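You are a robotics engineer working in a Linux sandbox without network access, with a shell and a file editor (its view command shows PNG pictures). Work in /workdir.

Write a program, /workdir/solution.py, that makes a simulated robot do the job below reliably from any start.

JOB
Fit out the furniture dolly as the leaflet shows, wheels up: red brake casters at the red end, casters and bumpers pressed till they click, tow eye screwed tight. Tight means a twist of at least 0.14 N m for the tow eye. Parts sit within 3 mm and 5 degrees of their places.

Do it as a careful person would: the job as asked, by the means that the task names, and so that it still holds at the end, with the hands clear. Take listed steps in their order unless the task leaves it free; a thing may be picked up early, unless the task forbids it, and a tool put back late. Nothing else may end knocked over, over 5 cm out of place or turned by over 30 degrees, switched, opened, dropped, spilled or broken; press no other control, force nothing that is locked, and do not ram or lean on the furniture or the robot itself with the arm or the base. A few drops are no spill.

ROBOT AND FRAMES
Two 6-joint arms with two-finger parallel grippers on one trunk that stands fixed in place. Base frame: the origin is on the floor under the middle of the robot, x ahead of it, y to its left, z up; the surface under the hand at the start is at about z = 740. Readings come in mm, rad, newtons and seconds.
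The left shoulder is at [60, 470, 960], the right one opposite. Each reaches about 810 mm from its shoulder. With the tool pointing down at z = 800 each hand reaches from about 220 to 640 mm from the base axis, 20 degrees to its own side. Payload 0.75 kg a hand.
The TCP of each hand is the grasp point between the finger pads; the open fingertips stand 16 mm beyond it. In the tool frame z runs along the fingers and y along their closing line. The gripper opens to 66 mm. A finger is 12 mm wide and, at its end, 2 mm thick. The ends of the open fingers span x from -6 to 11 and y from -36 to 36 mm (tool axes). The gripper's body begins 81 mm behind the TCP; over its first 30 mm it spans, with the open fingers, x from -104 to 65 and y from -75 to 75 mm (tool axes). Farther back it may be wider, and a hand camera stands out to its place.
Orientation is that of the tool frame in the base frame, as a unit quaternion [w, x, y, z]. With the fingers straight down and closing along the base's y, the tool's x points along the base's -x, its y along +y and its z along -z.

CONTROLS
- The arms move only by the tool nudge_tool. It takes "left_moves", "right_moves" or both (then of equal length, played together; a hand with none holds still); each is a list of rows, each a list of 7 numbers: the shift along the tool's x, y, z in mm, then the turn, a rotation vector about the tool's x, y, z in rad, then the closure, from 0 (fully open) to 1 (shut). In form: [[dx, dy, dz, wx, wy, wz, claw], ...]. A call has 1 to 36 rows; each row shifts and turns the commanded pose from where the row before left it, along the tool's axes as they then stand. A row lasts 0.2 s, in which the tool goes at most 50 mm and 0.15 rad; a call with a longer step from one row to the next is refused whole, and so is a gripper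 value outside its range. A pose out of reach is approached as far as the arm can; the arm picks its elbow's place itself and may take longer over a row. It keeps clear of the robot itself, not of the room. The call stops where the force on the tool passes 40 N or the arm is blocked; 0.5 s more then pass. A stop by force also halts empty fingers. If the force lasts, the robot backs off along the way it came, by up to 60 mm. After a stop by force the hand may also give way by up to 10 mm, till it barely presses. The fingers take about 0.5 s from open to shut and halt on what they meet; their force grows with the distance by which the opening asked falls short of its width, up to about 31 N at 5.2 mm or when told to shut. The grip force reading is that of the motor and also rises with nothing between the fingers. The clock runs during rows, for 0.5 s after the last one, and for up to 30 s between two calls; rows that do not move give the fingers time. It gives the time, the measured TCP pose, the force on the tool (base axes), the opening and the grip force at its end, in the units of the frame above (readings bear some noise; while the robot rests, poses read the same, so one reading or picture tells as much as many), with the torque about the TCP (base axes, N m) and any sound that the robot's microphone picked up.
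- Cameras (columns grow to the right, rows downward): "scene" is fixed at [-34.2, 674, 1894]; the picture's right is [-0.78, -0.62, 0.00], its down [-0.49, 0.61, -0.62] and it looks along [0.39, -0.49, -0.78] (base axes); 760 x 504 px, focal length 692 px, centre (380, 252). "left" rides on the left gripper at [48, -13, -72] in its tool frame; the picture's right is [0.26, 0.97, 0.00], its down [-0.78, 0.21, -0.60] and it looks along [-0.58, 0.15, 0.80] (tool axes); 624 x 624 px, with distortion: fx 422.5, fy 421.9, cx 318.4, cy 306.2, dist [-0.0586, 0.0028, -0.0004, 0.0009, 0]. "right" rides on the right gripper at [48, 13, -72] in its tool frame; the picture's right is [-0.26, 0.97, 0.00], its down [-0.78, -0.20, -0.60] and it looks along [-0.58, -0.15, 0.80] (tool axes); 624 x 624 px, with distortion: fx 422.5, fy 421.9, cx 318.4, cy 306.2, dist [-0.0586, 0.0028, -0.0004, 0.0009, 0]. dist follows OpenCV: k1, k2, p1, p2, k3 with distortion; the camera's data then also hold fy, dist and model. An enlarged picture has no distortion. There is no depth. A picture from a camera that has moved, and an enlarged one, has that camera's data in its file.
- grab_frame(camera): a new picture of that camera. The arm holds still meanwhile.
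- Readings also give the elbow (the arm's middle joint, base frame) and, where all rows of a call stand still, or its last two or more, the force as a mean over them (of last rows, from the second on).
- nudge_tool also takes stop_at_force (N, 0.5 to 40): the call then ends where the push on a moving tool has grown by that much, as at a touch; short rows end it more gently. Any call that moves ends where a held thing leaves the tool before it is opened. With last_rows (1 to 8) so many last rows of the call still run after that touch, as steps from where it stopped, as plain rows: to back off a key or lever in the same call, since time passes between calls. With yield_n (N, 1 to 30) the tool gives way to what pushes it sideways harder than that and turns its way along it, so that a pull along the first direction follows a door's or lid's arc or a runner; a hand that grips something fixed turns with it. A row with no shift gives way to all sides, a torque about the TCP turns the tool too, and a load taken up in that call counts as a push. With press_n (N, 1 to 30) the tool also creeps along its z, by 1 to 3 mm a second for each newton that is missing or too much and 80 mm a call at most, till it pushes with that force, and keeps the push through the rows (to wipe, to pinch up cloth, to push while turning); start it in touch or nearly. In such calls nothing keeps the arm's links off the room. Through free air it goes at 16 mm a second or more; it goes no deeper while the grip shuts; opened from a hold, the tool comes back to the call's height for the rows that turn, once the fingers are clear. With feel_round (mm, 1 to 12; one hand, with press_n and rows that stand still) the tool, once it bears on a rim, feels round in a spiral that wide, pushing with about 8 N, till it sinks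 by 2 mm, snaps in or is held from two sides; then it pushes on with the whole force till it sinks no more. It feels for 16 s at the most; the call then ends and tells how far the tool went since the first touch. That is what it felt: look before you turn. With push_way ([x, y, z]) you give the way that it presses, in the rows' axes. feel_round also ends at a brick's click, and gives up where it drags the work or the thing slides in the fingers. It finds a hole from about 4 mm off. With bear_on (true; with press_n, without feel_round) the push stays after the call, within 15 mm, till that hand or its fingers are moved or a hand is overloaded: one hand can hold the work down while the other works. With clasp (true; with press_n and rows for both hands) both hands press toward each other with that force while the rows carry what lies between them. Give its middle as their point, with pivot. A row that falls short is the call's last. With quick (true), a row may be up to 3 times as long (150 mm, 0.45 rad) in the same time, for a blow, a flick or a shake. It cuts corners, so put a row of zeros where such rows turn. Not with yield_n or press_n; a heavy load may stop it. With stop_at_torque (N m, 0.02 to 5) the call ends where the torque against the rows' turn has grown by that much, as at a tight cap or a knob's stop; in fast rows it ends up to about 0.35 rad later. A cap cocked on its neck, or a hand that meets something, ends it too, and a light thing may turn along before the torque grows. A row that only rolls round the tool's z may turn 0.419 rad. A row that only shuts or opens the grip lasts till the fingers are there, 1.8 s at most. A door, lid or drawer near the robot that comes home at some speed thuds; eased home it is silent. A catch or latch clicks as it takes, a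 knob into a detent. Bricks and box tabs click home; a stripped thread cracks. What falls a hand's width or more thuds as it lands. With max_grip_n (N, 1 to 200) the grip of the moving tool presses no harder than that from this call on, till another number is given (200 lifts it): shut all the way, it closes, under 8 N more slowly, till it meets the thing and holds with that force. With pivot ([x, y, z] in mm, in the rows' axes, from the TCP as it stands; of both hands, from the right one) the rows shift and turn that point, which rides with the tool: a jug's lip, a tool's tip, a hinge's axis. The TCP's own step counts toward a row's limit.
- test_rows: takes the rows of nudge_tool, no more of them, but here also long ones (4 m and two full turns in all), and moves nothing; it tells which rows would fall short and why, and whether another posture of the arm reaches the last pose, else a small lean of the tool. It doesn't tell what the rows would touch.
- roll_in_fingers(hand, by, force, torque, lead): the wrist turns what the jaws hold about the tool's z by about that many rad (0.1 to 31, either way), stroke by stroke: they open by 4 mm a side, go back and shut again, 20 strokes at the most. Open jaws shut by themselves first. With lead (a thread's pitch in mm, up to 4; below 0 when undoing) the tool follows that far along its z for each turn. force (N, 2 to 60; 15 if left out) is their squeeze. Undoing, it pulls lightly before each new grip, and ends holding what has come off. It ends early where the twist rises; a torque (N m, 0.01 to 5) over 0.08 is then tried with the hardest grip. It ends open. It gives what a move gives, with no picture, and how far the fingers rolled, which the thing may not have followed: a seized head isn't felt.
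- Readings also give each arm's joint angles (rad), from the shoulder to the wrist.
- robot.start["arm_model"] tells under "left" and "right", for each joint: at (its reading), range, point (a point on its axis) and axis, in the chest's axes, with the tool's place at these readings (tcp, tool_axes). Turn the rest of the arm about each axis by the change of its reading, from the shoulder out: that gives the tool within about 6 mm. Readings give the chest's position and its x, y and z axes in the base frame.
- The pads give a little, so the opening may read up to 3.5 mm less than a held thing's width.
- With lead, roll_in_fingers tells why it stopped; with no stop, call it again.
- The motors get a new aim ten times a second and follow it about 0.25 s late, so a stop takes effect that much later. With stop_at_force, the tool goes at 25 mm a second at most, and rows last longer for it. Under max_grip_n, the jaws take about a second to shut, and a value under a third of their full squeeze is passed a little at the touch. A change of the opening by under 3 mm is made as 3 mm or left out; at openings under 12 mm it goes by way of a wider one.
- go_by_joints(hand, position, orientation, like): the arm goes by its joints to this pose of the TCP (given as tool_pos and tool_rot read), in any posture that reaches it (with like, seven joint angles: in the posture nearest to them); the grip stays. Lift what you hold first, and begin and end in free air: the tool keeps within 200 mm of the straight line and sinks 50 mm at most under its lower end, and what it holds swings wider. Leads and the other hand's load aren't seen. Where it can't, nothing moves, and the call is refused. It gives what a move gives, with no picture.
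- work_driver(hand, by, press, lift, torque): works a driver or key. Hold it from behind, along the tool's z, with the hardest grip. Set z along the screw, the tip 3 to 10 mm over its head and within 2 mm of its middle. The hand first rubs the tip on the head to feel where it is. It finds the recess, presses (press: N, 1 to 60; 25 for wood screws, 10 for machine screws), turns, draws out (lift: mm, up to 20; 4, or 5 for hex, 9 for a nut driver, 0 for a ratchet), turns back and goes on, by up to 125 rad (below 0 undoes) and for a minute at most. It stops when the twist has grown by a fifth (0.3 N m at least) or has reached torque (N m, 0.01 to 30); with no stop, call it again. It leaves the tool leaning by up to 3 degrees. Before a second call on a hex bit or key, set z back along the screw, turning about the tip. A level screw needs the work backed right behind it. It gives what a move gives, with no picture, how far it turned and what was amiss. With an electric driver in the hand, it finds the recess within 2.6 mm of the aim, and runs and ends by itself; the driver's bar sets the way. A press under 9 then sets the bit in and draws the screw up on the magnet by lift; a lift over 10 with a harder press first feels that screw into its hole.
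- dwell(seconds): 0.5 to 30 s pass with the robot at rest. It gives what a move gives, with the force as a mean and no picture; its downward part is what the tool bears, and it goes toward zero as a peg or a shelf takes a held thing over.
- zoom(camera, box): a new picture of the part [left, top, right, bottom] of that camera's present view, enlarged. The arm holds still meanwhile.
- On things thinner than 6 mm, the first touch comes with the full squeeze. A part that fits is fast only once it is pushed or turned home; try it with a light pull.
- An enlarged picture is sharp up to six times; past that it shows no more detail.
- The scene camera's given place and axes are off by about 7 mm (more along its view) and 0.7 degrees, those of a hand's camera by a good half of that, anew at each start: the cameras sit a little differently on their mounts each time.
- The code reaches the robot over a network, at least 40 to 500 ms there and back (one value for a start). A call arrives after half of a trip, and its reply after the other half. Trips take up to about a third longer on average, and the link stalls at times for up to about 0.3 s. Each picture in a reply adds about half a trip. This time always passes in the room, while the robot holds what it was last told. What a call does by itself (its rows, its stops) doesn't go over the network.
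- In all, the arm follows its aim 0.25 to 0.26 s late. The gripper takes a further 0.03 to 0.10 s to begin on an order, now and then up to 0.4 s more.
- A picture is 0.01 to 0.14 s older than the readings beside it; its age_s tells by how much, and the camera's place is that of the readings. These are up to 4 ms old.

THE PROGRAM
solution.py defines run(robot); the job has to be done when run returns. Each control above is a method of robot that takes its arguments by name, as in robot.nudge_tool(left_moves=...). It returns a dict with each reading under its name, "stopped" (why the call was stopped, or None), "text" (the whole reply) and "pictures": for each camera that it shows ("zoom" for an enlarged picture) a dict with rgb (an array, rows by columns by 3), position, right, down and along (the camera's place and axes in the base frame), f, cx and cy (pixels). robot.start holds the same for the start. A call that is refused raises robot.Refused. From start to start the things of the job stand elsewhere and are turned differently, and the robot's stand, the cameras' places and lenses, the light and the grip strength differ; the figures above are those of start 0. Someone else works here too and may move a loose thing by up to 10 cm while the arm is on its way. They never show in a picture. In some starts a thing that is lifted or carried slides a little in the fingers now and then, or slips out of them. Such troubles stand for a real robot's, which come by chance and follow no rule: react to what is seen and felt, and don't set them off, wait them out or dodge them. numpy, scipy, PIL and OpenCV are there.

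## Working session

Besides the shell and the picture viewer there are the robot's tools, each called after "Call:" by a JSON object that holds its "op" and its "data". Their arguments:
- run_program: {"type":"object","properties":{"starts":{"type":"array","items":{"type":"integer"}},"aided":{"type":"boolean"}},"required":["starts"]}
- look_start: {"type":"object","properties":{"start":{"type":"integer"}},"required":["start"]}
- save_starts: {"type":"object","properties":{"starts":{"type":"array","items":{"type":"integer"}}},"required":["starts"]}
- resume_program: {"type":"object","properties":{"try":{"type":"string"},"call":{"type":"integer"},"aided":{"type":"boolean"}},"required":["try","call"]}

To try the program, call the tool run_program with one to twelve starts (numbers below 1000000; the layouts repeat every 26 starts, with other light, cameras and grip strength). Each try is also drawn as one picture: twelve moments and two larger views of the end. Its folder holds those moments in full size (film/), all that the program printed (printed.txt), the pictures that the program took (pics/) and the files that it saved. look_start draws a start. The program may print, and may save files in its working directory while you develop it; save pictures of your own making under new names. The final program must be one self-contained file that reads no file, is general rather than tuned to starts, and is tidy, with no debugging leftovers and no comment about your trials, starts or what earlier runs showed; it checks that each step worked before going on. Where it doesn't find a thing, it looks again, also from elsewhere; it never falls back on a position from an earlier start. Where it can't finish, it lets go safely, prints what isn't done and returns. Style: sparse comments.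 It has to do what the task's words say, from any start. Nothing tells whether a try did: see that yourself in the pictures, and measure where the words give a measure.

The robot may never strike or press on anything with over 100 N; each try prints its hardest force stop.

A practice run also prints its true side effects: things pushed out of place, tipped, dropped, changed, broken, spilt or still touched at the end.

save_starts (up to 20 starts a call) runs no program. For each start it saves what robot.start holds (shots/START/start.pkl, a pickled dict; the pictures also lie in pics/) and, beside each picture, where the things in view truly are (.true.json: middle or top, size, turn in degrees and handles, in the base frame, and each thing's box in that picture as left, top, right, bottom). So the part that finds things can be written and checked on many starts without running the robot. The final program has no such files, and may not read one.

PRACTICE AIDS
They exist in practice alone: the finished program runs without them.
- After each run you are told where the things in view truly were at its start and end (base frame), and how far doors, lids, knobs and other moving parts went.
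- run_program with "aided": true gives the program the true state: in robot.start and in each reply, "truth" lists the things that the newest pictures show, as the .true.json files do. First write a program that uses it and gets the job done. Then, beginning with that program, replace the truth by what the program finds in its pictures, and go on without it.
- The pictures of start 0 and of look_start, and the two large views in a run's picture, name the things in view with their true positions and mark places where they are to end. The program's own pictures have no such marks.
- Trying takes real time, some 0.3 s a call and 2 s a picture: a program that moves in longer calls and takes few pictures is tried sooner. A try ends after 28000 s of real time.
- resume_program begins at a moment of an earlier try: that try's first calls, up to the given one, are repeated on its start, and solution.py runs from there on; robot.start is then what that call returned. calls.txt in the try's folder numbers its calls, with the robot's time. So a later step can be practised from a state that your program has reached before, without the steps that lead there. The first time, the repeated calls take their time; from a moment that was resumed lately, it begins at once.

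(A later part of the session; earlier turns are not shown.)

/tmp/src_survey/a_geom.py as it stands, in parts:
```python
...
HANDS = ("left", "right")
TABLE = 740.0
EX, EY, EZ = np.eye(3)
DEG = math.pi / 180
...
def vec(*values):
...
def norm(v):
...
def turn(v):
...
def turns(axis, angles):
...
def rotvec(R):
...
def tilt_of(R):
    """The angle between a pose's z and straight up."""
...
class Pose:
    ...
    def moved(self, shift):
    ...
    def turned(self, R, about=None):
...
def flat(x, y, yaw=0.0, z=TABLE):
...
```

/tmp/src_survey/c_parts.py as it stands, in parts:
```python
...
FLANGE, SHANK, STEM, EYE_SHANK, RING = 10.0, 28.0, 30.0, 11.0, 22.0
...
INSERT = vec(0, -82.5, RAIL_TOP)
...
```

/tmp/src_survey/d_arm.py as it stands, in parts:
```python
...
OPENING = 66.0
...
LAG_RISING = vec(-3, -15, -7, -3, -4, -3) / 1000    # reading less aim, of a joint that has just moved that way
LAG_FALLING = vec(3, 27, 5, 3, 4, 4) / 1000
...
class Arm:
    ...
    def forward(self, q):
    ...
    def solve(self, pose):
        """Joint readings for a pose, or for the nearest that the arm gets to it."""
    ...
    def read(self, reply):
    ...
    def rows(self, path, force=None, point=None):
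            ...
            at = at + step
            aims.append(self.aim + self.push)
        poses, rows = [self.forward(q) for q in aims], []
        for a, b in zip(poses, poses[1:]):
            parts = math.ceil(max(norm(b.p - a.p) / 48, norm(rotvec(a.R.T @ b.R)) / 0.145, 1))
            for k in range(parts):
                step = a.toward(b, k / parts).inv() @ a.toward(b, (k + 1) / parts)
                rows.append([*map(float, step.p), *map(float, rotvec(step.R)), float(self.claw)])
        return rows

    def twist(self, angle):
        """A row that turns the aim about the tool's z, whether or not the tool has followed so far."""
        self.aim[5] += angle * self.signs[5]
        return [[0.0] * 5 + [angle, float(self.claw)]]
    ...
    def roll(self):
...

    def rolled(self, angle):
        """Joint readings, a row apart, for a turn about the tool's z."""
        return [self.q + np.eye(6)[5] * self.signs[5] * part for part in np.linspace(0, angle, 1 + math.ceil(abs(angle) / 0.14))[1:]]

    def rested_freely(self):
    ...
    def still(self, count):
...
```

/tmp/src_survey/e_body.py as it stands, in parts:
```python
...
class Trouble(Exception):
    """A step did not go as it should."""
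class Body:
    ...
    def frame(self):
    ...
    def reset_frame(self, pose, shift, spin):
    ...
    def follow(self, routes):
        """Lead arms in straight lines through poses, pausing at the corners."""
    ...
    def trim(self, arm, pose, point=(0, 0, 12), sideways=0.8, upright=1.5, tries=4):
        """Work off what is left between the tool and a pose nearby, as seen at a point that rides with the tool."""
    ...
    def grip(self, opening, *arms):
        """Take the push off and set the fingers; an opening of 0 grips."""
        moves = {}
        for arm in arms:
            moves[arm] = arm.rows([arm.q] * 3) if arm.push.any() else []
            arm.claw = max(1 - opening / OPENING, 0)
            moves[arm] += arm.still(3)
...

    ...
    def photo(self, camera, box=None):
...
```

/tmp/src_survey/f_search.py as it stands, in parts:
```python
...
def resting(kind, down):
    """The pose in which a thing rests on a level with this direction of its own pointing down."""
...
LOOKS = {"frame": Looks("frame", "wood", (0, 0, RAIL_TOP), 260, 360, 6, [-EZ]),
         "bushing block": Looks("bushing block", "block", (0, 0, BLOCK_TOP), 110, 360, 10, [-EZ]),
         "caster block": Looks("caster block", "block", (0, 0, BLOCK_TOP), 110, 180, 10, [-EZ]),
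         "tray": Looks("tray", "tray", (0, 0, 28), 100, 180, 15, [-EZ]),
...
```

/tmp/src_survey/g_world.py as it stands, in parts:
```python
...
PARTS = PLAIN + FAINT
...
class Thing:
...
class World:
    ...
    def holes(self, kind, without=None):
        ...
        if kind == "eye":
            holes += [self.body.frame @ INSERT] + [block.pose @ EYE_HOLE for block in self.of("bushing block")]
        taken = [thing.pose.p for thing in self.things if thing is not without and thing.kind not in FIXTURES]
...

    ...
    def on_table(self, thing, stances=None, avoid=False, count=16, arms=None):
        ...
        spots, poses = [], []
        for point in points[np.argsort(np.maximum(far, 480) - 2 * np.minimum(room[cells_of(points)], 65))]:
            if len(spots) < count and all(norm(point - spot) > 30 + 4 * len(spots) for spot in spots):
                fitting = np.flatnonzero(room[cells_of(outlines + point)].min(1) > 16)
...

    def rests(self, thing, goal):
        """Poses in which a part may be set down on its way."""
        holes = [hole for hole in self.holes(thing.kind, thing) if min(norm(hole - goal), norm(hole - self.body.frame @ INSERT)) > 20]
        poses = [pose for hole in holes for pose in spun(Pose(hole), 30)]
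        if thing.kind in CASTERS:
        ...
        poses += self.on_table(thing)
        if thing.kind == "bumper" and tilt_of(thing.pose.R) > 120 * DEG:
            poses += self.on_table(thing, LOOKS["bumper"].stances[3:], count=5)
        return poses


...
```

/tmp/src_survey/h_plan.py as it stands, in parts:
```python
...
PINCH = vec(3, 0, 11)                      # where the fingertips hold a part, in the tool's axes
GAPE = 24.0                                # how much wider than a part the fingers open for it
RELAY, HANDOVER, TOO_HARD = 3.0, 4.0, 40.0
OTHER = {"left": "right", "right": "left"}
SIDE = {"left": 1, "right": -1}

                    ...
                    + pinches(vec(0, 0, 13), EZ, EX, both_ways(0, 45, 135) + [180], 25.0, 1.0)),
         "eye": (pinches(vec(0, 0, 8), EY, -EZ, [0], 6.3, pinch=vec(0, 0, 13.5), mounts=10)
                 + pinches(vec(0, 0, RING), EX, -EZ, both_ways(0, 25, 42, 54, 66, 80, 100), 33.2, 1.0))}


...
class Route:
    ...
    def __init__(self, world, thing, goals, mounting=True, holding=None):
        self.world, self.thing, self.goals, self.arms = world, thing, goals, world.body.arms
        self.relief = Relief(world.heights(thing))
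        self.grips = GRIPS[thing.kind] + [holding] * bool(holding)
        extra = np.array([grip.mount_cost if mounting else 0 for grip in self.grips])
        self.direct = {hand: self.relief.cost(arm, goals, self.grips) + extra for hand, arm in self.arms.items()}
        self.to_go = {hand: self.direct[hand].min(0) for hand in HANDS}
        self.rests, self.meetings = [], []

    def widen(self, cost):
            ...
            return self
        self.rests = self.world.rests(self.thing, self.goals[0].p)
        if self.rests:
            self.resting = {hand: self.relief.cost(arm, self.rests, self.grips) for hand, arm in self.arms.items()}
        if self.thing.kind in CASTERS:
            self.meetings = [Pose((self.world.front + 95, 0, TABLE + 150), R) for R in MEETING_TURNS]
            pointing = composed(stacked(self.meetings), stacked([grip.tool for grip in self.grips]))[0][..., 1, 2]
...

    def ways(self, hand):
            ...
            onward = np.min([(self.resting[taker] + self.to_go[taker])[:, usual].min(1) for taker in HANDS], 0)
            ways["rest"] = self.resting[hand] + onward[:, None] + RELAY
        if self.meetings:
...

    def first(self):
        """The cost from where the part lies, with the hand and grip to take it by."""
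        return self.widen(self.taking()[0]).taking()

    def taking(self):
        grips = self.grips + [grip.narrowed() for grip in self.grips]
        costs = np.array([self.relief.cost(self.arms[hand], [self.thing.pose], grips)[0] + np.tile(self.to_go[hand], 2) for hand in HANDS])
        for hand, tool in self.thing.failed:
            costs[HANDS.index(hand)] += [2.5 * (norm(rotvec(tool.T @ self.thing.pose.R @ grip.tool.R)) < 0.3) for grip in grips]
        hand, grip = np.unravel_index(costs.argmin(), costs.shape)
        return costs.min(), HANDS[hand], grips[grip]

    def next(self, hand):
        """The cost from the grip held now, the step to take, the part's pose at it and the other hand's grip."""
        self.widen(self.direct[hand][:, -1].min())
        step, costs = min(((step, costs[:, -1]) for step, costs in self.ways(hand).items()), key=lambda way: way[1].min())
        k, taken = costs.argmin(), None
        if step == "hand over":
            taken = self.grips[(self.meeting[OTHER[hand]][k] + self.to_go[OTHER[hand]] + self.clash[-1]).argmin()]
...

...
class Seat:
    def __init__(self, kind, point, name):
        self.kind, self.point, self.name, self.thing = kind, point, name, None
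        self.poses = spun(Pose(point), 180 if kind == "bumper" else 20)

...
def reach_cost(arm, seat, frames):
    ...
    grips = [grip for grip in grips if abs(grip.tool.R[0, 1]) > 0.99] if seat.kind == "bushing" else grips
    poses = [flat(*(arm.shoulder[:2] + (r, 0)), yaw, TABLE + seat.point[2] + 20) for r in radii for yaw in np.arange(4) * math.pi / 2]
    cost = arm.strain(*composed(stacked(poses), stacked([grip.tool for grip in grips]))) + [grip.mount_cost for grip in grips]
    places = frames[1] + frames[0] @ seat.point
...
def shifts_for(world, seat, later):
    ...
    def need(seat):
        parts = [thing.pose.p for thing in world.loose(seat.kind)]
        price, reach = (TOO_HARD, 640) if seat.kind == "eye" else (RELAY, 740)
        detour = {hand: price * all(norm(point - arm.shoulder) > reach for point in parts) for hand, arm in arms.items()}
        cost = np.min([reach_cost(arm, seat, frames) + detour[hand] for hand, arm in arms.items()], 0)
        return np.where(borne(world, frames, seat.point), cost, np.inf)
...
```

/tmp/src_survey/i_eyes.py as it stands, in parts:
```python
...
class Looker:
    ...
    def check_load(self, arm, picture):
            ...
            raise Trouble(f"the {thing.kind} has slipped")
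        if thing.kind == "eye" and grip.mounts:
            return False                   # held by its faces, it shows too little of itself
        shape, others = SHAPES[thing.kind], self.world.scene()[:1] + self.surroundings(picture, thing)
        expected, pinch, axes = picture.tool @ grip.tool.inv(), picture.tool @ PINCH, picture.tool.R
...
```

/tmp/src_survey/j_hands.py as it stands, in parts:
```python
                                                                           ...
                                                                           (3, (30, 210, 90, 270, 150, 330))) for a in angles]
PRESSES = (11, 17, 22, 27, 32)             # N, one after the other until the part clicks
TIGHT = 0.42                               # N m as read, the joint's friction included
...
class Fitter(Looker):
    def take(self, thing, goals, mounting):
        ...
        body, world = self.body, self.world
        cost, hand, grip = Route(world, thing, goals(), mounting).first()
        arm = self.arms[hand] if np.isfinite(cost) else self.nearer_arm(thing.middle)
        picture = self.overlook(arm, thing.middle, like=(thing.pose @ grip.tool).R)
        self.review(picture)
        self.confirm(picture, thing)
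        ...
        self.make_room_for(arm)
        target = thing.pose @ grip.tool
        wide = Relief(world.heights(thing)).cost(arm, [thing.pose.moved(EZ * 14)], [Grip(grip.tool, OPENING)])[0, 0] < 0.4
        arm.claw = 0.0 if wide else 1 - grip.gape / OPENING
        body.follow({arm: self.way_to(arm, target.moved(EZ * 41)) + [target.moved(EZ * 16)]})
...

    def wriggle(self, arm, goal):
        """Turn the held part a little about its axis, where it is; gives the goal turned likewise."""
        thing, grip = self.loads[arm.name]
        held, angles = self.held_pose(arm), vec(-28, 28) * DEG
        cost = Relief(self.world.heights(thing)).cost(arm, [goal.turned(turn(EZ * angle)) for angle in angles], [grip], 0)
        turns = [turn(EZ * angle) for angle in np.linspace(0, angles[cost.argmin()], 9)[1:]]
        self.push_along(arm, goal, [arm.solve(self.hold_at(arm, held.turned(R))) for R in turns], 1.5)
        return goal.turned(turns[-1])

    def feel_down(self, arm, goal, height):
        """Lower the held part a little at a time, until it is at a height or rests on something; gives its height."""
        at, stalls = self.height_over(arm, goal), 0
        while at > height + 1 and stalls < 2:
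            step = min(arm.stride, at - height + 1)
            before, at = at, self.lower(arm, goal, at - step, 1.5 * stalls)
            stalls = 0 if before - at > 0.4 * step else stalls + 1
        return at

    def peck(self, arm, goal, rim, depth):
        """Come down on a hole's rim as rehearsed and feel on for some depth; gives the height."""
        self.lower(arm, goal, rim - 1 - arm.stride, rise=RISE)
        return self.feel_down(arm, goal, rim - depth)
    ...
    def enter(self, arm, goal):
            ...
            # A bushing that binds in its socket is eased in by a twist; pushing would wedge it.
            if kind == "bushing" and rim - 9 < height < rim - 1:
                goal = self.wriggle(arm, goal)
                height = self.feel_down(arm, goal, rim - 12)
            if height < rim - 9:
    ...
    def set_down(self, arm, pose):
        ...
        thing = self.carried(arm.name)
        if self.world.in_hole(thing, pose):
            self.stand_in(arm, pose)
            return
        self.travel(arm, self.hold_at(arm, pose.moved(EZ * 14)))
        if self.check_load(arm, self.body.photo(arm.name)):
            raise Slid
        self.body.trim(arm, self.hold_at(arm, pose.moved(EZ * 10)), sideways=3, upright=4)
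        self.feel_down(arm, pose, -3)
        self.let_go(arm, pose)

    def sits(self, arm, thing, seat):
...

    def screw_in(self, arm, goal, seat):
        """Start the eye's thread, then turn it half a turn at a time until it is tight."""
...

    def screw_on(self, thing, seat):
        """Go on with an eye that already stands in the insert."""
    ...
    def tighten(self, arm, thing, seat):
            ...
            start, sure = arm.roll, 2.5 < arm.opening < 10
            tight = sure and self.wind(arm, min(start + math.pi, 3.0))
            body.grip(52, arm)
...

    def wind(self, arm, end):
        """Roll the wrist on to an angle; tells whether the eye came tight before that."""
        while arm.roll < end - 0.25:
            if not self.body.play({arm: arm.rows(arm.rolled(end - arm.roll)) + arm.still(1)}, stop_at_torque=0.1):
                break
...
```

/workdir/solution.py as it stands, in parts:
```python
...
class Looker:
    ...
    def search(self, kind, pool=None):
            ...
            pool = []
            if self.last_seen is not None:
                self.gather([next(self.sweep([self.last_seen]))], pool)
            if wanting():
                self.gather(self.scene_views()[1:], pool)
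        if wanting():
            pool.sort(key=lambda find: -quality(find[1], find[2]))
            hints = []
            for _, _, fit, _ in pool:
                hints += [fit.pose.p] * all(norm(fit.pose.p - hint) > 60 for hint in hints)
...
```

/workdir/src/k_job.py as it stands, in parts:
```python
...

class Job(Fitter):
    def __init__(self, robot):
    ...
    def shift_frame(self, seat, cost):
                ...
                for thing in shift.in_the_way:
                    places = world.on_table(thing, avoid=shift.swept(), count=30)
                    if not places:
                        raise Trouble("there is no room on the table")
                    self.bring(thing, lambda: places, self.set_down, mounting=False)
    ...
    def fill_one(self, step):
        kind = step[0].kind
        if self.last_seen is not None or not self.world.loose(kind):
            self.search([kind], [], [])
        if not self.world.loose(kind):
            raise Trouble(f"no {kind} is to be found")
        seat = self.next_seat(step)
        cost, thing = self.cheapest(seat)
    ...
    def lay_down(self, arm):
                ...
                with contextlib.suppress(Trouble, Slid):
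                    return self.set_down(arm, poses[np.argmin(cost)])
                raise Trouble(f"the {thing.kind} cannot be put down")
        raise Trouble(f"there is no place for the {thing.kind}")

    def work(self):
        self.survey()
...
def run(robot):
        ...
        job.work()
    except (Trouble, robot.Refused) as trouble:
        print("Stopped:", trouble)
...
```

```bash
cd /workdir; cat tools/ed.py; cat > /tmp/e1.py <<'E'
exec(open('/workdir/tools/ed.py').read())
# --- arm: relaxing, contact
sub('d_arm.py','''            aims.append(self.aim + self.push)
        poses, rows = [self.forward(q) for q in aims], []
''','''            aims.append(self.aim + self.push)
        return self.rows_through(aims)

    def relaxed(self):
        """Rows that bring the aim back to where the joints bear on nothing."""
        before = self.aim + self.push
        self.aim, self.push, self.run = self.q - (LAG_RISING + LAG_FALLING) / 2, np.zeros(6), np.zeros(6)
        return self.rows_through(np.linspace(before, self.aim, 3))

    def rows_through(self, aims):
        poses, rows = [self.forward(q) for q in aims], []
''')
sub('d_arm.py','''    def rolled(self, angle):
        """Joint readings, a row apart, for a turn about the tool's z."""
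        return [self.q + np.eye(6)[5] * self.signs[5] * part for part in np.linspace(0, angle, 1 + math.ceil(abs(angle) / 0.14))[1:]]
''','''    def rolled(self, angle, sink=0.0):
        """Joint readings, a row apart, for a turn about the tool's z."""
        start = self.solve(self.tool.moved(-EZ * sink)) if sink else self.q
        return [start + np.eye(6)[5] * self.signs[5] * part for part in np.linspace(0, angle, 1 + math.ceil(abs(angle) / 0.14))[1:]]
''')
sub('e_body.py','''        """Take the push off and set the fingers; an opening of 0 grips."""
        moves = {}
        for arm in arms:
            moves[arm] = arm.rows([arm.q] * 3) if arm.push.any() else []
''','''        """Set the fingers; an opening of 0 grips. Before they let go, the push is taken off."""
        moves = {}
        for arm in arms:
            moves[arm] = arm.relaxed() + arm.still(2) if arm.claw == 1 and opening else []
''')
# --- world
sub('g_world.py','''holes += [self.body.frame @ INSERT] + [block''','''holes += [self.body.frame @ (INSERT + 4 * EZ)] + [block''')
sub('g_world.py','''        holes = [hole for hole in self.holes(thing.kind, thing) if min(norm(hole - goal), norm(hole - self.body.frame @ INSERT)) > 20]
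''','''        holes = [hole for hole in self.holes(thing.kind, thing) if norm(hole - goal) > 20 or thing.kind == "eye"]
''')
sub('g_world.py','''        if thing.kind == "bumper" and tilt_of(thing.pose.R) > 120 * DEG:
            poses += self.on_table(thing, LOOKS["bumper"].stances[3:], count=5)
        return poses
''','''        # What lies the wrong way up is turned over in two steps.
        if thing.kind == "bumper" and tilt_of(thing.pose.R) > 60 * DEG:
            poses += self.on_table(thing, LOOKS["bumper"].stances[3:], count=5)
        if thing.kind == "bushing" and tilt_of(thing.pose.R) > 120 * DEG:
            poses += self.on_table(thing, LOOKS["bushing"].stances[1:2], count=5)
        return poses

    def hazard(self, thing, poses):
        """The cost of leaving a part at each of these poses: on the table a bushing may topple and roll."""
        x, y, z = stacked(poses)[1].T
        margin = np.minimum(x - self.front, self.left - y)
        return (thing.kind == "bushing") * (z < TABLE + SHANK + 3) * (1 + np.maximum(130 - margin, 0) / 30)
''')
sub('g_world.py','''        for point in points[np.argsort(np.maximum(far, 480) - 2 * np.minimum(room[cells_of(points)], 65))]:
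''','''        far = np.maximum(far, 480) + 50 * self.hazard(thing, points)
        for point in points[np.argsort(far - 2 * np.minimum(room[cells_of(points)], 65))]:
''')
sub('g_world.py','''    def hazard(self, thing, poses):
        """The cost of leaving a part at each of these poses: on the table a bushing may topple and roll."""
        x, y, z = stacked(poses)[1].T
''','''    def hazard(self, thing, points):
        """The cost of leaving a part at each of these points: on the table a bushing may topple and roll."""
        x, y, z = points.T
''')
sub('g_world.py','''        holes = [hole for hole in self.holes(thing.kind, thing) if norm(hole - goal) > 20 or thing.kind == "eye"]
        poses = [pose for hole in holes for pose in spun(Pose(hole), 30)]
''','''        holes = [hole for hole in self.holes(thing.kind, thing) if norm(hole - goal) > 20 or thing.kind == "eye"]
        poses = [pose for hole in holes for pose in spun(Pose(hole), 30)]
''')
# --- plan
sub('h_plan.py','''RELAY, HANDOVER, TOO_HARD = 3.0, 4.0, 40.0
''','''RELAY, HANDOVER, TOO_HARD = 3.0, 4.0, 40.0
TWIST = 24                                 # degrees by which a bushing is turned to ease it in
''')
sub('h_plan.py','''         "eye": (pinches(vec(0, 0, 8), EY, -EZ, [0], 6.3, pinch=vec(0, 0, 13.5), mounts=10)
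                 + pinches(vec(0, 0, RING), EX, -EZ, both_ways(0, 25, 42, 54, 66, 80, 100), 33.2, 1.0))}
''','''         "eye": (pinches(vec(0, 0, 8), EY, -EZ, [0], FACES, pinch=vec(0, 0, 13.5), mounts=10, gape=44)
                 + pinches(vec(0, 0, 10.5), EY, -EZ, both_ways(15, 25, 35, 45), FACES, pinch=vec(3, 0, 13.5), gape=44)
                 + pinches(vec(0, 0, RING), EX, -EZ, both_ways(0, 25, 42, 54, 66), 33.2, 4.0))}
''')
sub('h_plan.py','''GAPE = 24.0 ''','''FACES = 6.3                                # the opening on the faces of the eye's ring
GAPE = 24.0 ''')
between('h_plan.py','''        extra = np.array([grip.mount_cost''','''        self.to_go = {hand: self.direct''','''        extra = [grip.mount_cost for grip in self.grips] if mounting else world.hazard(thing, stacked(goals)[1])[:, None]
        self.direct = {hand: self.relief.cost(arm, goals, self.grips) + extra for hand, arm in self.arms.items()}
        if mounting and thing.kind == "bushing":           # the arm must be free to twist it on to a neighbouring goal
            self.direct = {hand: np.maximum(cost, np.minimum(np.roll(cost, 1, 0), np.roll(cost, -1, 0)) - 0.5)
                           for hand, cost in self.direct.items()}
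''')
sub('h_plan.py','''            self.resting = {hand: self.relief.cost(arm, self.rests, self.grips) for hand, arm in self.arms.items()}
''','''            self.resting = {hand: self.relief.cost(arm, self.rests, self.grips) for hand, arm in self.arms.items()}
            self.relay = RELAY + self.world.hazard(self.thing, stacked(self.rests)[1])
''')
sub('h_plan.py','''self.resting[hand] + onward[:, None] + RELAY''','''self.resting[hand] + (onward + self.relay)[:, None]''')
between('h_plan.py','''    def first(self):''','''    def next(self, hand):''','''    def first(self):
        """The cost from where the part lies, the hand and grip to take it by, and how it turns as it is taken."""
        return self.widen(self.taking()[0]).taking()

    def taking(self):
        grips, pose = self.grips + [grip.narrowed() for grip in self.grips], self.thing.pose
        # Fingers that close askew on the faces of an upright eye turn it their way.
        spins = vec(0, -15, 15, -28, 28) if self.thing.kind == "eye" and tilt_of(pose.R) < 20 * DEG else vec(0)
        askew = np.where(np.outer(spins, [grip.width > FACES or grip.gape < 40 for grip in grips]), np.inf, np.abs(spins)[:, None] / 20)
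        spins = [Pose(R=R) for R in turns(EZ, spins * DEG)]
        costs = np.array([self.relief.cost(self.arms[hand], [pose @ spin for spin in spins], grips) + askew + np.tile(self.to_go[hand], 2)
                          for hand in HANDS])
        for hand, tool in self.thing.failed:
            costs[HANDS.index(hand)] += [[2.5 * (norm(rotvec(tool.T @ (pose @ spin @ grip.tool).R)) < 0.3) for grip in grips] for spin in spins]
        hand, spin, grip = np.unravel_index(costs.argmin(), costs.shape)
        return costs.min(), HANDS[hand], grips[grip], spins[spin]

''')
sub('h_plan.py','''180 if kind == "bumper" else 20)''','''180 if kind == "bumper" else TWIST)''')
sub('h_plan.py','''    poses = [flat(*(arm.shoulder[:2] + (r, 0)), yaw, TABLE + seat.point[2] + 20) for r in radii for yaw in np.arange(4) * math.pi / 2]
''','''    yaws = (np.arange(4) * 90 + TWIST / 2) * DEG
    poses = [flat(*(arm.shoulder[:2] + (r, 0)), yaw, TABLE + seat.point[2] + 20) for r in radii for yaw in yaws]
''')
sub('h_plan.py','''        price, reach = (TOO_HARD, 640) if seat.kind == "eye" else (RELAY, 740)
        detour = {hand: price * all(norm(point - arm.shoulder) > reach for point in parts) for hand, arm in arms.items()}
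''','''        price = 3 * RELAY if seat.kind == "eye" else RELAY
        detour = {hand: price * all(norm(point - arm.shoulder) > 740 for point in parts) for hand, arm in arms.items()}
''')
# --- eyes
sub('i_eyes.py','''        if thing.kind == "eye" and grip.mounts:
            return False                   # held by its faces, it shows too little of itself
''','''        if grip.width == FACES:
            return False                   # held by its faces, the eye shows too little of itself
''')
# --- hands
sub('j_hands.py','''        cost, hand, grip = Route(world, thing, goals(), mounting).first()
        arm = self.arms[hand] if np.isfinite(cost) else self.nearer_arm(thing.middle)
        picture = self.overlook(arm, thing.middle, like=(thing.pose @ grip.tool).R)
''','''        cost, hand, grip, spin = Route(world, thing, goals(), mounting).first()
        arm = self.arms[hand] if np.isfinite(cost) else self.nearer_arm(thing.middle)
        picture = self.overlook(arm, thing.middle, like=(thing.pose @ spin @ grip.tool).R)
''')
sub('j_hands.py','''        cost, hand, grip = Route(world, thing, goals(), mounting).first()
        if not np.isfinite(cost):''','''        cost, hand, grip, spin = Route(world, thing, goals(), mounting).first()
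        if not np.isfinite(cost):''')
sub('j_hands.py','''        target = thing.pose @ grip.tool
        wide = Relief(world.heights(thing)).cost(arm, [thing.pose.moved(EZ * 14)], [Grip(grip.tool, OPENING)])[0, 0] < 0.4
''','''        target = thing.pose @ spin @ grip.tool
        wide = Relief(world.heights(thing)).cost(arm, [thing.pose.moved(EZ * 14) @ spin], [Grip(grip.tool, OPENING)])[0, 0] < 0.4
''')
sub('j_hands.py','''        target = thing.pose @ grip.tool
        arm.claw = 1 - grip.gape / OPENING
''','''        target = thing.pose @ spin @ grip.tool
        arm.claw = 1 - grip.gape / OPENING
''')
between('j_hands.py','''    def wriggle(self, arm, goal):''','''    def peck(self''','''    def wriggle(self, arm, goal):
        """Turn the held part a little about its axis, where it is; gives the goal turned likewise."""
        thing, grip = self.loads[arm.name]
        held, angles = self.held_pose(arm), vec(-1.25, 1.25, -1, 1, -0.5, 0.5) * TWIST * DEG
        cost = Relief(self.world.heights(thing)).cost(arm, [goal.turned(turn(EZ * angle)) for angle in angles], [grip.narrowed()], 0)[:, 0]
        if not np.isfinite(cost.min()):
            return goal
        spins = turns(EZ, np.linspace(0, angles[(cost + 1 / np.abs(angles)).argmin()], 9)[1:])
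        self.push_along(arm, goal, [arm.solve(self.hold_at(arm, held.turned(R))) for R in spins], 1.5)
        return goal.turned(spins[-1])

    def feel_down(self, arm, goal, height, gently=False):
        """Lower the held part a little at a time, until it is at a height or rests on something; gives its height."""
        at, stalls, force = self.height_over(arm, goal), 0, 0.0
        while at > height + 1 and stalls < (1 if gently else 2) and force < 7 and not (gently and arm.force[2] > 1.5 * BEARING):
            step = min(arm.stride, at - height + 1)
            before, at = at, self.lower(arm, goal, at - step, force)
            stalls, force = (0, 0.0) if before - at > 0.4 * step else (stalls + (arm.force[2] > BEARING), force + 1.5)
        return at

''')
sub('j_hands.py','''PRESSES = ''','''BEARING = 5.8                              # N as read; with less, a hand that stands still is only held by its joints' friction
PRESSES = ''')
sub('j_hands.py','''            if kind == "bushing" and rim - 9 < height < rim - 1:
                goal = self.wriggle(arm, goal)
''','''            if kind == "bushing" and height > rim - 9:
                goal = self.wriggle(arm, goal)
                hole = Hole(self.world, Pose(hole.pose.p, goal.R))
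''')
sub('j_hands.py','''        if self.world.in_hole(thing, pose):
            self.stand_in(arm, pose)
            return
        self.travel(arm, self.hold_at(arm, pose.moved(EZ * 14)))
        if self.check_load(arm, self.body.photo(arm.name)):
            raise Slid
        self.body.trim(arm, self.hold_at(arm, pose.moved(EZ * 10)), sideways=3, upright=4)
        self.feel_down(arm, pose, -3)
        self.let_go(arm, pose)
''','''        if not self.world.in_hole(thing, pose):
            self.travel(arm, self.hold_at(arm, pose.moved(EZ * 14)))
            if self.check_load(arm, self.body.photo(arm.name)):
                raise Slid
            self.body.trim(arm, self.hold_at(arm, pose.moved(EZ * 10)), sideways=3, upright=4)
            self.feel_down(arm, pose, -3, gently=True)
            self.let_go(arm, pose)
        elif thing.kind == "eye" and not self.world.block_under(pose.p):
            goal = self.start_eye(arm, Pose(self.body.frame @ INSERT, pose.R), turning=False)
            self.let_go(arm, goal.moved(EZ * 8))
        else:
            self.stand_in(arm, pose)
''')
between('j_hands.py','''    def screw_in(self, arm, goal, seat):''','''    def screw_on(self''','''    def start_eye(self, arm, goal, turning):
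        """Put the eye's tip into the insert, and turn it till the thread takes if asked to; gives the goal as it is then."""
        hole, above = Hole(self.world, goal), EYE_SHANK + HOVER
        self.approach(arm, hole, above)
        # A touch on the rail beside the insert tells the height that the eye must sink below.
        goal = self.line_up(arm, hole, above, self.body.frame.R[:2, 0] * 12)
        rim = self.peck(arm, goal, EYE_SHANK, 9)
        for offset in DITHER:
            self.body.follow({arm: [self.hold_at(arm, pose.moved(EZ * (rim + HOVER + 4))) for pose in (goal, hole.pose)]})
            goal = self.line_up(arm, hole, rim + HOVER, offset)
            height = self.peck(arm, goal, rim, 5)
            for _ in range(2):
                if turning:
                    height = self.push_along(arm, goal, arm.rolled(2.75), 2)
                elif height > rim - 2.2:
                    self.stir(arm, goal)
                    height = self.feel_down(arm, goal, rim - 5)
            goal = flat(*goal.p[:2], self.held_pose(arm).yaw, goal.p[2])
            if height < rim - (2.8 if turning else 2.2):
                return goal
        raise Trouble("the eye does not go into the insert")

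    def screw_in(self, arm, goal, seat):
        """Start the eye's thread, then turn it half a turn at a time until it is tight."""
        body, thing = self.body, self.carried(arm.name)
        goal = min(spun(goal, 5), key=lambda pose: abs(arm.solve(self.hold_at(arm, pose))[5] * arm.signs[5] + 2.7))
        goal = self.start_eye(arm, goal, turning=True)
        del self.loads[arm.name]
        body.grip(52, arm)
        self.world.settle(thing, goal.moved(EZ * 7))
        body.follow({arm: [arm.tool.moved(EZ * 14)]})
        return self.tighten(arm, thing, seat)

''')
sub('j_hands.py','''self.wind(arm, min(start + math.pi, 3.0))''','''self.wind(arm, min(start + math.pi, 3.0), 2.0 * (height > 6))''')
sub('j_hands.py','''    def wind(self, arm, end):''','''    def wind(self, arm, end, sink):''')
sub('j_hands.py','''arm.rows(arm.rolled(end - arm.roll))''','''arm.rows(arm.rolled(end - arm.roll, sink))''')
# --- job
sub('k_job.py','''class Job(Fitter):''','''class Gone(Exception):
    """A part is nowhere to be found."""


class Job(Fitter):''')
sub('k_job.py','''                    places = world.on_table(thing, avoid=shift.swept(), count=30)
''','''                    places = world.on_table(thing, avoid=shift.swept(), count=30)
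                    places += [pose for hole in world.holes(thing.kind) if world.block_under(hole) for pose in spun(Pose(hole), 30)]
''')
sub('k_job.py','''        if self.last_seen is not None or not self.world.loose(kind):
            self.search([kind], [], [])
        if not self.world.loose(kind):
            raise Trouble(f"no {kind} is to be found")
''','''        if self.last_seen is not None:
            self.search(PARTS, [], [])
        for _ in range(2):
            if not self.world.loose(kind):
                self.search([kind], [], [])
        if not self.world.loose(kind):
            raise Gone(f"no {kind} is to be found")
''')
sub('k_job.py','''    except (Trouble, robot.Refused) as trouble:''','''    except (Trouble, Gone, robot.Refused) as trouble:''')
sub('k_job.py','''                    return self.set_down(arm, poses[np.argmin(cost)])
                raise Trouble(f"the {thing.kind} cannot be put down")
''','''                    return self.set_down(arm, poses[np.argmin(cost)])
                if arm.opening < grip.width - 4.5:
                    break
                self.body.follow({arm: [arm.tool.moved(EZ * 35)]})
''')
sub('k_job.py','''f"there is no place for the {thing.kind}"''','''f"the {thing.kind} cannot be put down"''')
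E
python3 /tmp/e1.py; tools/mk.sh; cat tools/p.py tools/fake.py; cat /tmp/c5.py
```

```text
def sub(name, old, new, count=1):
    p='/workdir/src/'+name; s=open(p).read()
    assert s.count(old)>=1, ('missing', name, old[:60])
    assert count!=1 or s.count(old)==1, ('many', name, old[:60])
    open(p,'w').write(s.replace(old,new))
def between(name, a, b, new):
    p='/workdir/src/'+name; s=open(p).read(); i=s.index(a); j=s.index(b,i+1) if b else len(s)
    open(p,'w').write(s[:i]+new+s[j:])
exec(open('/tmp/mkworld.py').read())
def lean(g): return int(round(math.atan2(-g.tool.R[2,0],-g.tool.R[2,2])/DEG))
def best(w,seat):
    out=[]
    for t in w.loose(seat.kind):
        r=Route(w,t,seat.goals(w.body.frame)); f=r.first()
        out.append((f[0],t,r))
    if min(o[0] for o in out)>RELAY+1: out=[(r.first()[0],t,r) for _,t,r in out]
    return min(out,key=lambda o:o[0])
def carry(w,t,goals,mount=True):
    s=''
    for k in range(5):
        c,h,g=Route(w,t,goals,mount).first()
        if not np.isfinite(c): return s+'STUCK'
        s+='%s%d'%(h[0].upper(),lean(g))
        while True:
            c,step,pose,g2=Route(w,t,goals,mount,g).next(h)
            if step!='hand over': break
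            h,g=OTHER[h],g2; s+='=%s%d'%(h[0].upper(),lean(g))
        w.settle(t,pose)
        if step=='goal': return s
        s+='>(%d,%d,%d)'%(*pose.p[:2],pose.p[2]-TABLE)
for s in map(int,sys.argv[1:]):
    w=world_of(s); b=w.body; t0=time.time(); steps=leaflet_steps(); print('==',s,b.state[36:]/(1,1,DEG),w.front,w.missing(WANTED))
    for si,step in enumerate(steps):
        line=[]
        for it in range(8):
            seats=[x for x in step if not x.thing]
            if not seats: break
            hard=lambda seat:min(min(reach_cost(a,seat,stacked([b.frame]))[0] for a in b.arms.values()),50)+min(norm(b.frame@seat.point-a.shoulder) for a in b.arms.values())/200
            seat=(min if step[0].kind=='bumper' else max)(seats,key=hard)
            c,t,r=best(w,seat)
            if not borne(w,stacked([b.frame]),seat.point)[0]: c=np.inf
            if c>(9 if seat.kind not in CASTERS else 16):
                later=[x for st in steps for x in st if not x.thing and x is not seat]; here=b.state[36:].copy(); ok=None
                for n,sh in enumerate(itertools.islice(shifts_for(w,seat,later),10)):
                    gc=sh.find_grips(w)
                    if gc<12:
                        b.state[36:]=(*sh.path[-1].p[:2],sh.path[-1].yaw); c2=best(w,seat)[0]; b.state[36:]=here
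                        if c2<min(c-2,25): ok=sh; break
                if ok:
                    for o in sh.in_the_way: line.append('aside %s %s'%(o.kind,carry(w,o,w.on_table(o,sh.swept(),30),False)))
                    b.state[36:]=(*sh.path[-1].p[:2],sh.path[-1].yaw); line.append('[c%.0f SHIFT#%d %s g%.1f]'%(c,n,np.round((b.state[36:]-here)/(1,1,DEG)),gc)); continue
                line.append('[no shift]')
                if not np.isfinite(c): line.append('FAIL %s %s pick %s goal %s'%(t.pose.p,t.pose.R[:,2],[r.relief.cost(a,[t.pose],r.grips).min().round(1) for a in b.arms.values()],[r.direct[h].min().round(1) for h in HANDS])); break
            line.append('%s(%.1f)'%(carry(w,t,seat.goals(b.frame)),c)); seat.thing=t; t.fitted=True
        print('  ',step[0].kind,' '.join(line),flush=True)
    print('   cpu %.0f'%(time.time()-t0))
exec(open('/workdir/tools/log.py').read())
cv2.setNumThreads(1)
KIND={'dolly frame':'frame','caster bushing':'bushing','end bumper':'bumper','tow eye':'eye','scrap tray':'tray'}
MID={'frame':(0,0,20),'bushing':(0,0,-9),'bumper':(0,0,13),'eye':(0,0,14.5),'plain caster':(2.5,0,10),'brake caster':(12,0,10),'tray':(0,0,14),'bushing block':(0,0,17),'caster block':(0,0,17)}
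class Fake(Job):
    """replays the pictures of a survey-data run"""
    def __init__(s,run):
        L=readlog(run)
        class R: start=start_of(run,L)
        super().__init__(R); s.shots=pictures_of(run,L); s.k=0; s.extra=0
        T={}
        for _,_,d in L:
            for t in d.get('truth',[]): T[(t['name'],tuple(np.round(np.array(t['centre'])/10)))]=t
        s.T=[dict(t,kind=KIND.get(t['name'],t['name'])) for t in T.values() if KIND.get(t['name'],t['name']) in MID]
        s.body.photo=s.photo
    def goto(s,k):
        s.k=k
        for a in s.arms.values(): a.read(s.shots[k][2])
    def send(s,places,hands=HANDS):
        if places is PARK: s.goto(0)
    def travel(s,arm,goal,opening=None):
        d=[norm(goal.p-x[2][arm.name+'_tool_pos'])+100*norm(rotvec(goal.R.T@qR(x[2][arm.name+'_tool_rot']))) if x[1]==arm.name else 1e9 for x in s.shots]
        s.extra+=min(d)>45; s.goto(int(np.argmin(d)))
    def photo(s,camera,box=None):
        if box is not None: s.k+=1
        f,c=s.shots[s.k][:2]; assert c==camera,(c,camera)
        p=s.body.develop(c,pdata(f)); p.number=s.k; return p
    def error(s,kind,pose):
        c=pose@MID[kind]; d,k=min([(norm(c-t['centre']),k) for k,t in enumerate(s.T) if t['kind']==kind]+[(999,0)]); t=s.T[k]
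        per={'bumper':180,'eye':180,'caster block':180,'tray':180}.get(kind,360)
        dy=0 if kind=='bushing' else (pose.yaw/DEG-t['yaw']+per/2)%per-per/2
        return d,dy,tilt_of(pose.R)/DEG-(t.get('tilt') or 0)
    def report(s):
        bad=[]; worst=0
        for kind,pose in [('frame',s.body.frame)]+[(t.kind,t.pose) for t in s.world.things]:
            d,dy,dt=s.error(kind,pose)
            if d>10 and kind!='tray' or abs(dy)>8 and kind!='tray' or abs(dt)>7: bad.append('%s d%.0f yaw%.0f tilt%.0f'%(kind,d,dy,dt))
        return 'frame %.1f missing %s edges %.0f %.0f extra %d %s'%(s.error('frame',s.body.frame)[0],s.world.missing(WANTED),s.world.front,s.world.left,s.extra,bad)
STARTS=[26,34,53,54,55,56,57,58,59,61,62,63]
exec(open('/workdir/tools/fake.py').read())
def prep(s):
    j=Fake(f'019_start{s}'); things,front,left,clear,beyond,state=pickle.load(open(f'/tmp/world{s}.pkl','rb')); j.body.state[:]=state
    j.world.things=[Thing(k,Pose(p,R)) for k,p,R in things]; pics=[]; w=j.world; w.front,w.left,w.beyond,w.leeway=front,left,beyond,130
    for k,x in enumerate(j.shots): j.goto(k); pics.append(j.photo(x[1]))
    return j,pics
```

```bash
cd /workdir; cat > /tmp/e2.py <<'E'
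exec(open('/workdir/tools/ed.py').read())
sub('g_world.py','''    def rests(self, thing, goal):
        """Poses in which a part may be set down on its way."""
        holes = [hole for hole in self.holes(thing.kind, thing) if norm(hole - goal) > 20 or thing.kind == "eye"]
''','''    def rests(self, thing, goal, due):
        """Poses in which a part may be set down on its way; in the frame only if its step is due."""
        holes = [hole for hole in self.holes(thing.kind, thing) if (due or self.block_under(hole)) and (norm(hole - goal) > 20 or thing.kind == "eye")]
''')
sub('h_plan.py','''self.world.rests(self.thing, self.goals[0].p)''','''self.world.rests(self.thing, self.goals[0].p, self.mounting)''')
sub('h_plan.py','''        self.world, self.thing, self.goals, self.arms = world, thing, goals, world.body.arms
''','''        self.world, self.thing, self.goals, self.mounting, self.arms = world, thing, goals, mounting, world.body.arms
''')
E
python3 /tmp/e2.py
cat > tools/p.py <<'E'
# kinematic dry run of the job's planning on the offline worlds (/tmp/worldN.pkl from tools/t2.py)
exec(open('/workdir/tools/fake.py').read())
def lean(g): return '%d%s'%(round(math.atan2(-g.tool.R[2,0],-g.tool.R[2,2])/DEG) if abs(g.tool.R[2,1])<.5 else 999,'r' if g.width==33.2 else '')
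class Dry(Job):
    def __init__(s,n):
        L=readlog(f'019_start{n}')
        class R: start=start_of(f'019_start{n}',L)
        super().__init__(R); w=s.world; s.out=[]
        things,w.front,w.left,w.clear,w.beyond,state=pickle.load(open(f'/tmp/world{n}.pkl','rb')); s.body.state[:]=state
        w.things=[Thing(k,Pose(p,R)) for k,p,R in things]; w.leeway=70; w.first_yaw=s.body.frame.yaw
    def survey(s): pass
    def search(s,*a): pass
    def make_room_for(s,a): pass
    def recover(s,t): s.out.append('TROUBLE '+str(t)); s.loads={}; s.fails=getattr(s,'fails',0)+1; assert s.fails<2, ' '.join(s.out)
    def take(s,thing,goals,mounting):
        c,h,g,spin=Route(s.world,thing,goals(),mounting).first()
        if not np.isfinite(c): raise Trouble('unreachable %s %s'%(thing.kind,thing.pose.p))
        s.loads[h]=thing,g; s.out.append('%s%s%s%s(%.1f)'%('' if mounting else 'aside:'+thing.kind[:3],h[0].upper(),lean(g),'~%.0f'%(spin.yaw/DEG) if spin.yaw else '',c))
    def set_down(s,arm,pose):
        t,g=s.loads.pop(arm.name); s.world.settle(t,pose); s.out.append('>(%d,%d,%d/%d)'%(*pose.p[:2],pose.p[2]-TABLE,tilt_of(pose.R)/DEG))
    def hand_over(s,giver,pose,taken):
        t,g=s.loads.pop(giver.name); s.loads[OTHER[giver.name]]=t,taken; s.out.append('='+OTHER[giver.name][0].upper()+lean(taken))
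    def press_home(s,arm,goal,seat):
        tool=s.hold_at(arm,goal); t,g=s.loads.pop(arm.name); s.world.settle(t,goal); s.out.append('s%.0f;'%arm.angles(tool.R,tool.p)[1]); return True
    drop_in=screw_in=press_home
    def screw_on(s,thing,seat): s.out.append('screw_on'); return True
    def slide_frame(s,shift):
        d=shift.path[-1].p-shift.path[0].p; s.out.append('SHIFT[%d,%d,%d]'%(*d[:2],(shift.path[-1].yaw-shift.path[0].yaw)/DEG)); s.body.reset_frame(shift.path[-1],1,1)
    def fill_one(s,step):
        if step[0].kind!=getattr(s,'k',0): s.k=step[0].kind; s.out.append('\n   '+s.k[:6]+':')
        super().fill_one(step)
if __name__=='__main__':
  for n in map(int,sys.argv[1:]):
    j=Dry(n); t0=time.process_time()
    try: j.work()
    except (AssertionError,Gone) as e: j.out.append('FAILED %s'%(e if isinstance(e,Gone) else ''))
    print('==',n,'layout',n%26,'cpu %.0f'%(time.process_time()-t0),' '.join(j.out),flush=True)
E
export OMP_NUM_THREADS=1 OPENBLAS_NUM_THREADS=1; (python3 tools/p.py 26 34 53 54 55 56 > /tmp/o1 2>&1 & python3 tools/p.py 57 58 59 61 62 63 > /tmp/o2 2>&1; wait); cat /tmp/o1 /tmp/o2
```

```text
== 26 layout 0 cpu 4 
   bumper: L15(0.0) s519; aside:busL0(0.0) >(469,305,34/0) SHIFT[-120,59,-28] R38(0.9) s558; 
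   eye: L0(1.1) s569; 
   bushin: L42(1.2) s544; L30(0.1) s535; SHIFT[30,-45,21] L18(0.0) s505; L30(0.2) s487; 
   plain : R28(0.5) s566; FAILED no plain caster is to be found
== 34 layout 8 cpu 5 
   bumper: L0(2.4) s458; R15(0.1) s537; 
   eye: L0(0.4) s491; 
   bushin: R30(0.2) s547; L18(0.0) s529; L30(0.1) s511; L30(0.2) s473; 
   plain : SHIFT[-105,-165,6] R28(0.6) s550; R28(0.4) s459; 
   brake : R28(0.7) s501; R46(3.1) s413;
== 53 layout 1 cpu 5 
   bumper: L15(0.0) s517; SHIFT[-75,60,-28] R38(2.7) s580; 
   eye: L0(2.1) s585; 
   bushin: L42(1.2) s546; L30(0.0) s512; L30(0.1) s504; L30(0.4) s449; 
   plain : R38(1.7) s571; R15(0.0) s485; 
   brake : SHIFT[-45,-120,14] R28(0.6) s556; R15(0.0) s483;
== 54 layout 2 cpu 45 
   bumper: R28(0.1) s498; L28(3.4) s583; 
   eye: L0(0.4) s471; 
   bushin: L30(0.8) s571; L30(0.0) s468; R18(0.0) s462; L30(0.1) s460; 
   plain : SHIFT[-30,-60,0] R46(4.4) s585; R28(0.7) s525; 
   brake : R70(10.6) >(326,-226,16/92) R105(5.3) =L28 s480; R-90(11.0) >(370,-132,16/92) R105(5.3) =L28 s481;
== 55 layout 3 cpu 20 
   bumper: L0(0.4) s507; R38(1.8) s575; 
   eye: L0(0.5) s538; 
   bushin: SHIFT[-60,-60,-13] L52(5.2) s574; L30(0.0) s510; L30(0.0) s494; L30(0.0) s479; 
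   plain : R0(12.0) >(495,-213,32/0) R50(8.0) =L46 s519; SHIFT[-60,0,28] R38(0.5) s547; 
   brake : R38(1.0) s543; R28(0.0) s432;
== 56 layout 4 cpu 6 
   bumper: L15(0.1) s543; R28(0.1) s523; 
   eye: aside:busL-18(0.0) >(440,257,31/0) SHIFT[-180,0,21] L0(1.6) s580; 
   bushin: L42(1.9) s554; L30(0.1) s545; L18(0.0) s409; L42(0.8) s464; 
   plain : R15(0.5) s542; R15(0.0) s400; 
   brake : R28(6.9) >(536,-243,32/0) R46(3.4) s585; R28(0.0) s533;
== 57 layout 5 cpu 21 
   bumper: R15(0.0) s471; L15(1.4) s561; 
   eye: L45~28(5.6) >(430,-73,45/0) R0(0.5) s544; 
   bushin: L42(1.2) s549; L18(3.1) >(430,51,41/0) R30(0.1) s511; L30(0.0) s465; SHIFT[-90,0,6] R52(4.4) s440; 
   plain : R38(0.7) s560; R90(11.1) >(434,-100,16/92) R105(5.3) =L15 s458; 
   brake : R15(0.4) s494; R28(0.0) s458;
== 58 layout 6 cpu 8 
   bumper: L15(0.0) s460; SHIFT[-75,30,0] SHIFT[15,-15,13] R15(6.0) >(351,-117,0/0) L28(3.0) s576; 
   eye: SHIFT[-15,15,-14] L0(2.8) s591; 
   bushin: L30(1.1) s574; L18(0.0) s517; L18(0.0) s458; L18(0.0) s423; 
   plain : R38(2.1) s569; R15(0.0) s498; 
   brake : R28(6.7) >(460,-138,32/0) L46(3.2) s505; R38(1.5) s566;
== 59 layout 7 cpu 8 
   bumper: L15(0.0) s495; SHIFT[-120,-15,-339] R-15(6.1) >(387,9,0/0) L28(2.3) s550; 
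   eye: L0(0.4) s491; 
   bushin: L42(1.2) s551; L30(0.0) s523; L18(0.0) s485; L18(0.0) s400; 
   plain : R0(5.6) >(446,-141,33/0) L46(2.6) s495; R28(2.3) s583; 
   brake : R-120(6.7) =L28 s501; R105(7.3) =L28 s532;
== 61 layout 9 cpu 4 
   bumper: L15(0.0) s496; SHIFT[-105,75,14] R28(5.8) >(342,-162,0/0) L38(2.3) s567; 
   eye: L0(2.5) s588; 
   bushin: L30(0.6) s566; L18(0.0) s504; L30(0.0) s510; L30(0.4) s446; 
   plain : R38(1.9) s571; R15(0.0) s503; 
   brake : SHIFT[-15,-150,0] R38(2.7) s578; R28(0.0) s509;
== 62 layout 10 cpu 6 
   bumper: L15(0.1) s538; aside:busL0(0.0) >(484,290,32/0) SHIFT[-135,45,28] R15(0.1) s513; 
   eye: L0(2.5) s576; 
   bushin: L42(2.8) s565; L42(1.2) s550; L18(0.0) s392; L18(0.0) s379; 
   plain : R28(0.3) s558; R105(6.5) =L38 s559; 
   brake : R46(4.9) s586; R28(0.0) s499;
== 63 layout 11 cpu 17 
   bumper: L15(0.5) s388; SHIFT[-15,0,0] SHIFT[-45,0,0] R15(0.0) s500; 
   eye: L0(0.4) s442; 
   bushin: L30(0.1) s533; L18(0.0) s490; L18(0.0) s404; L18(0.0) s373; 
   plain : R-15(3.9) >(438,-106,32/0) L38(0.9) s509; R105(5.3) =L28 s414; 
   brake : R28(0.0) s514; R-70(10.8) >(355,-233,16/92) R105(5.3) =L28 s469;
```

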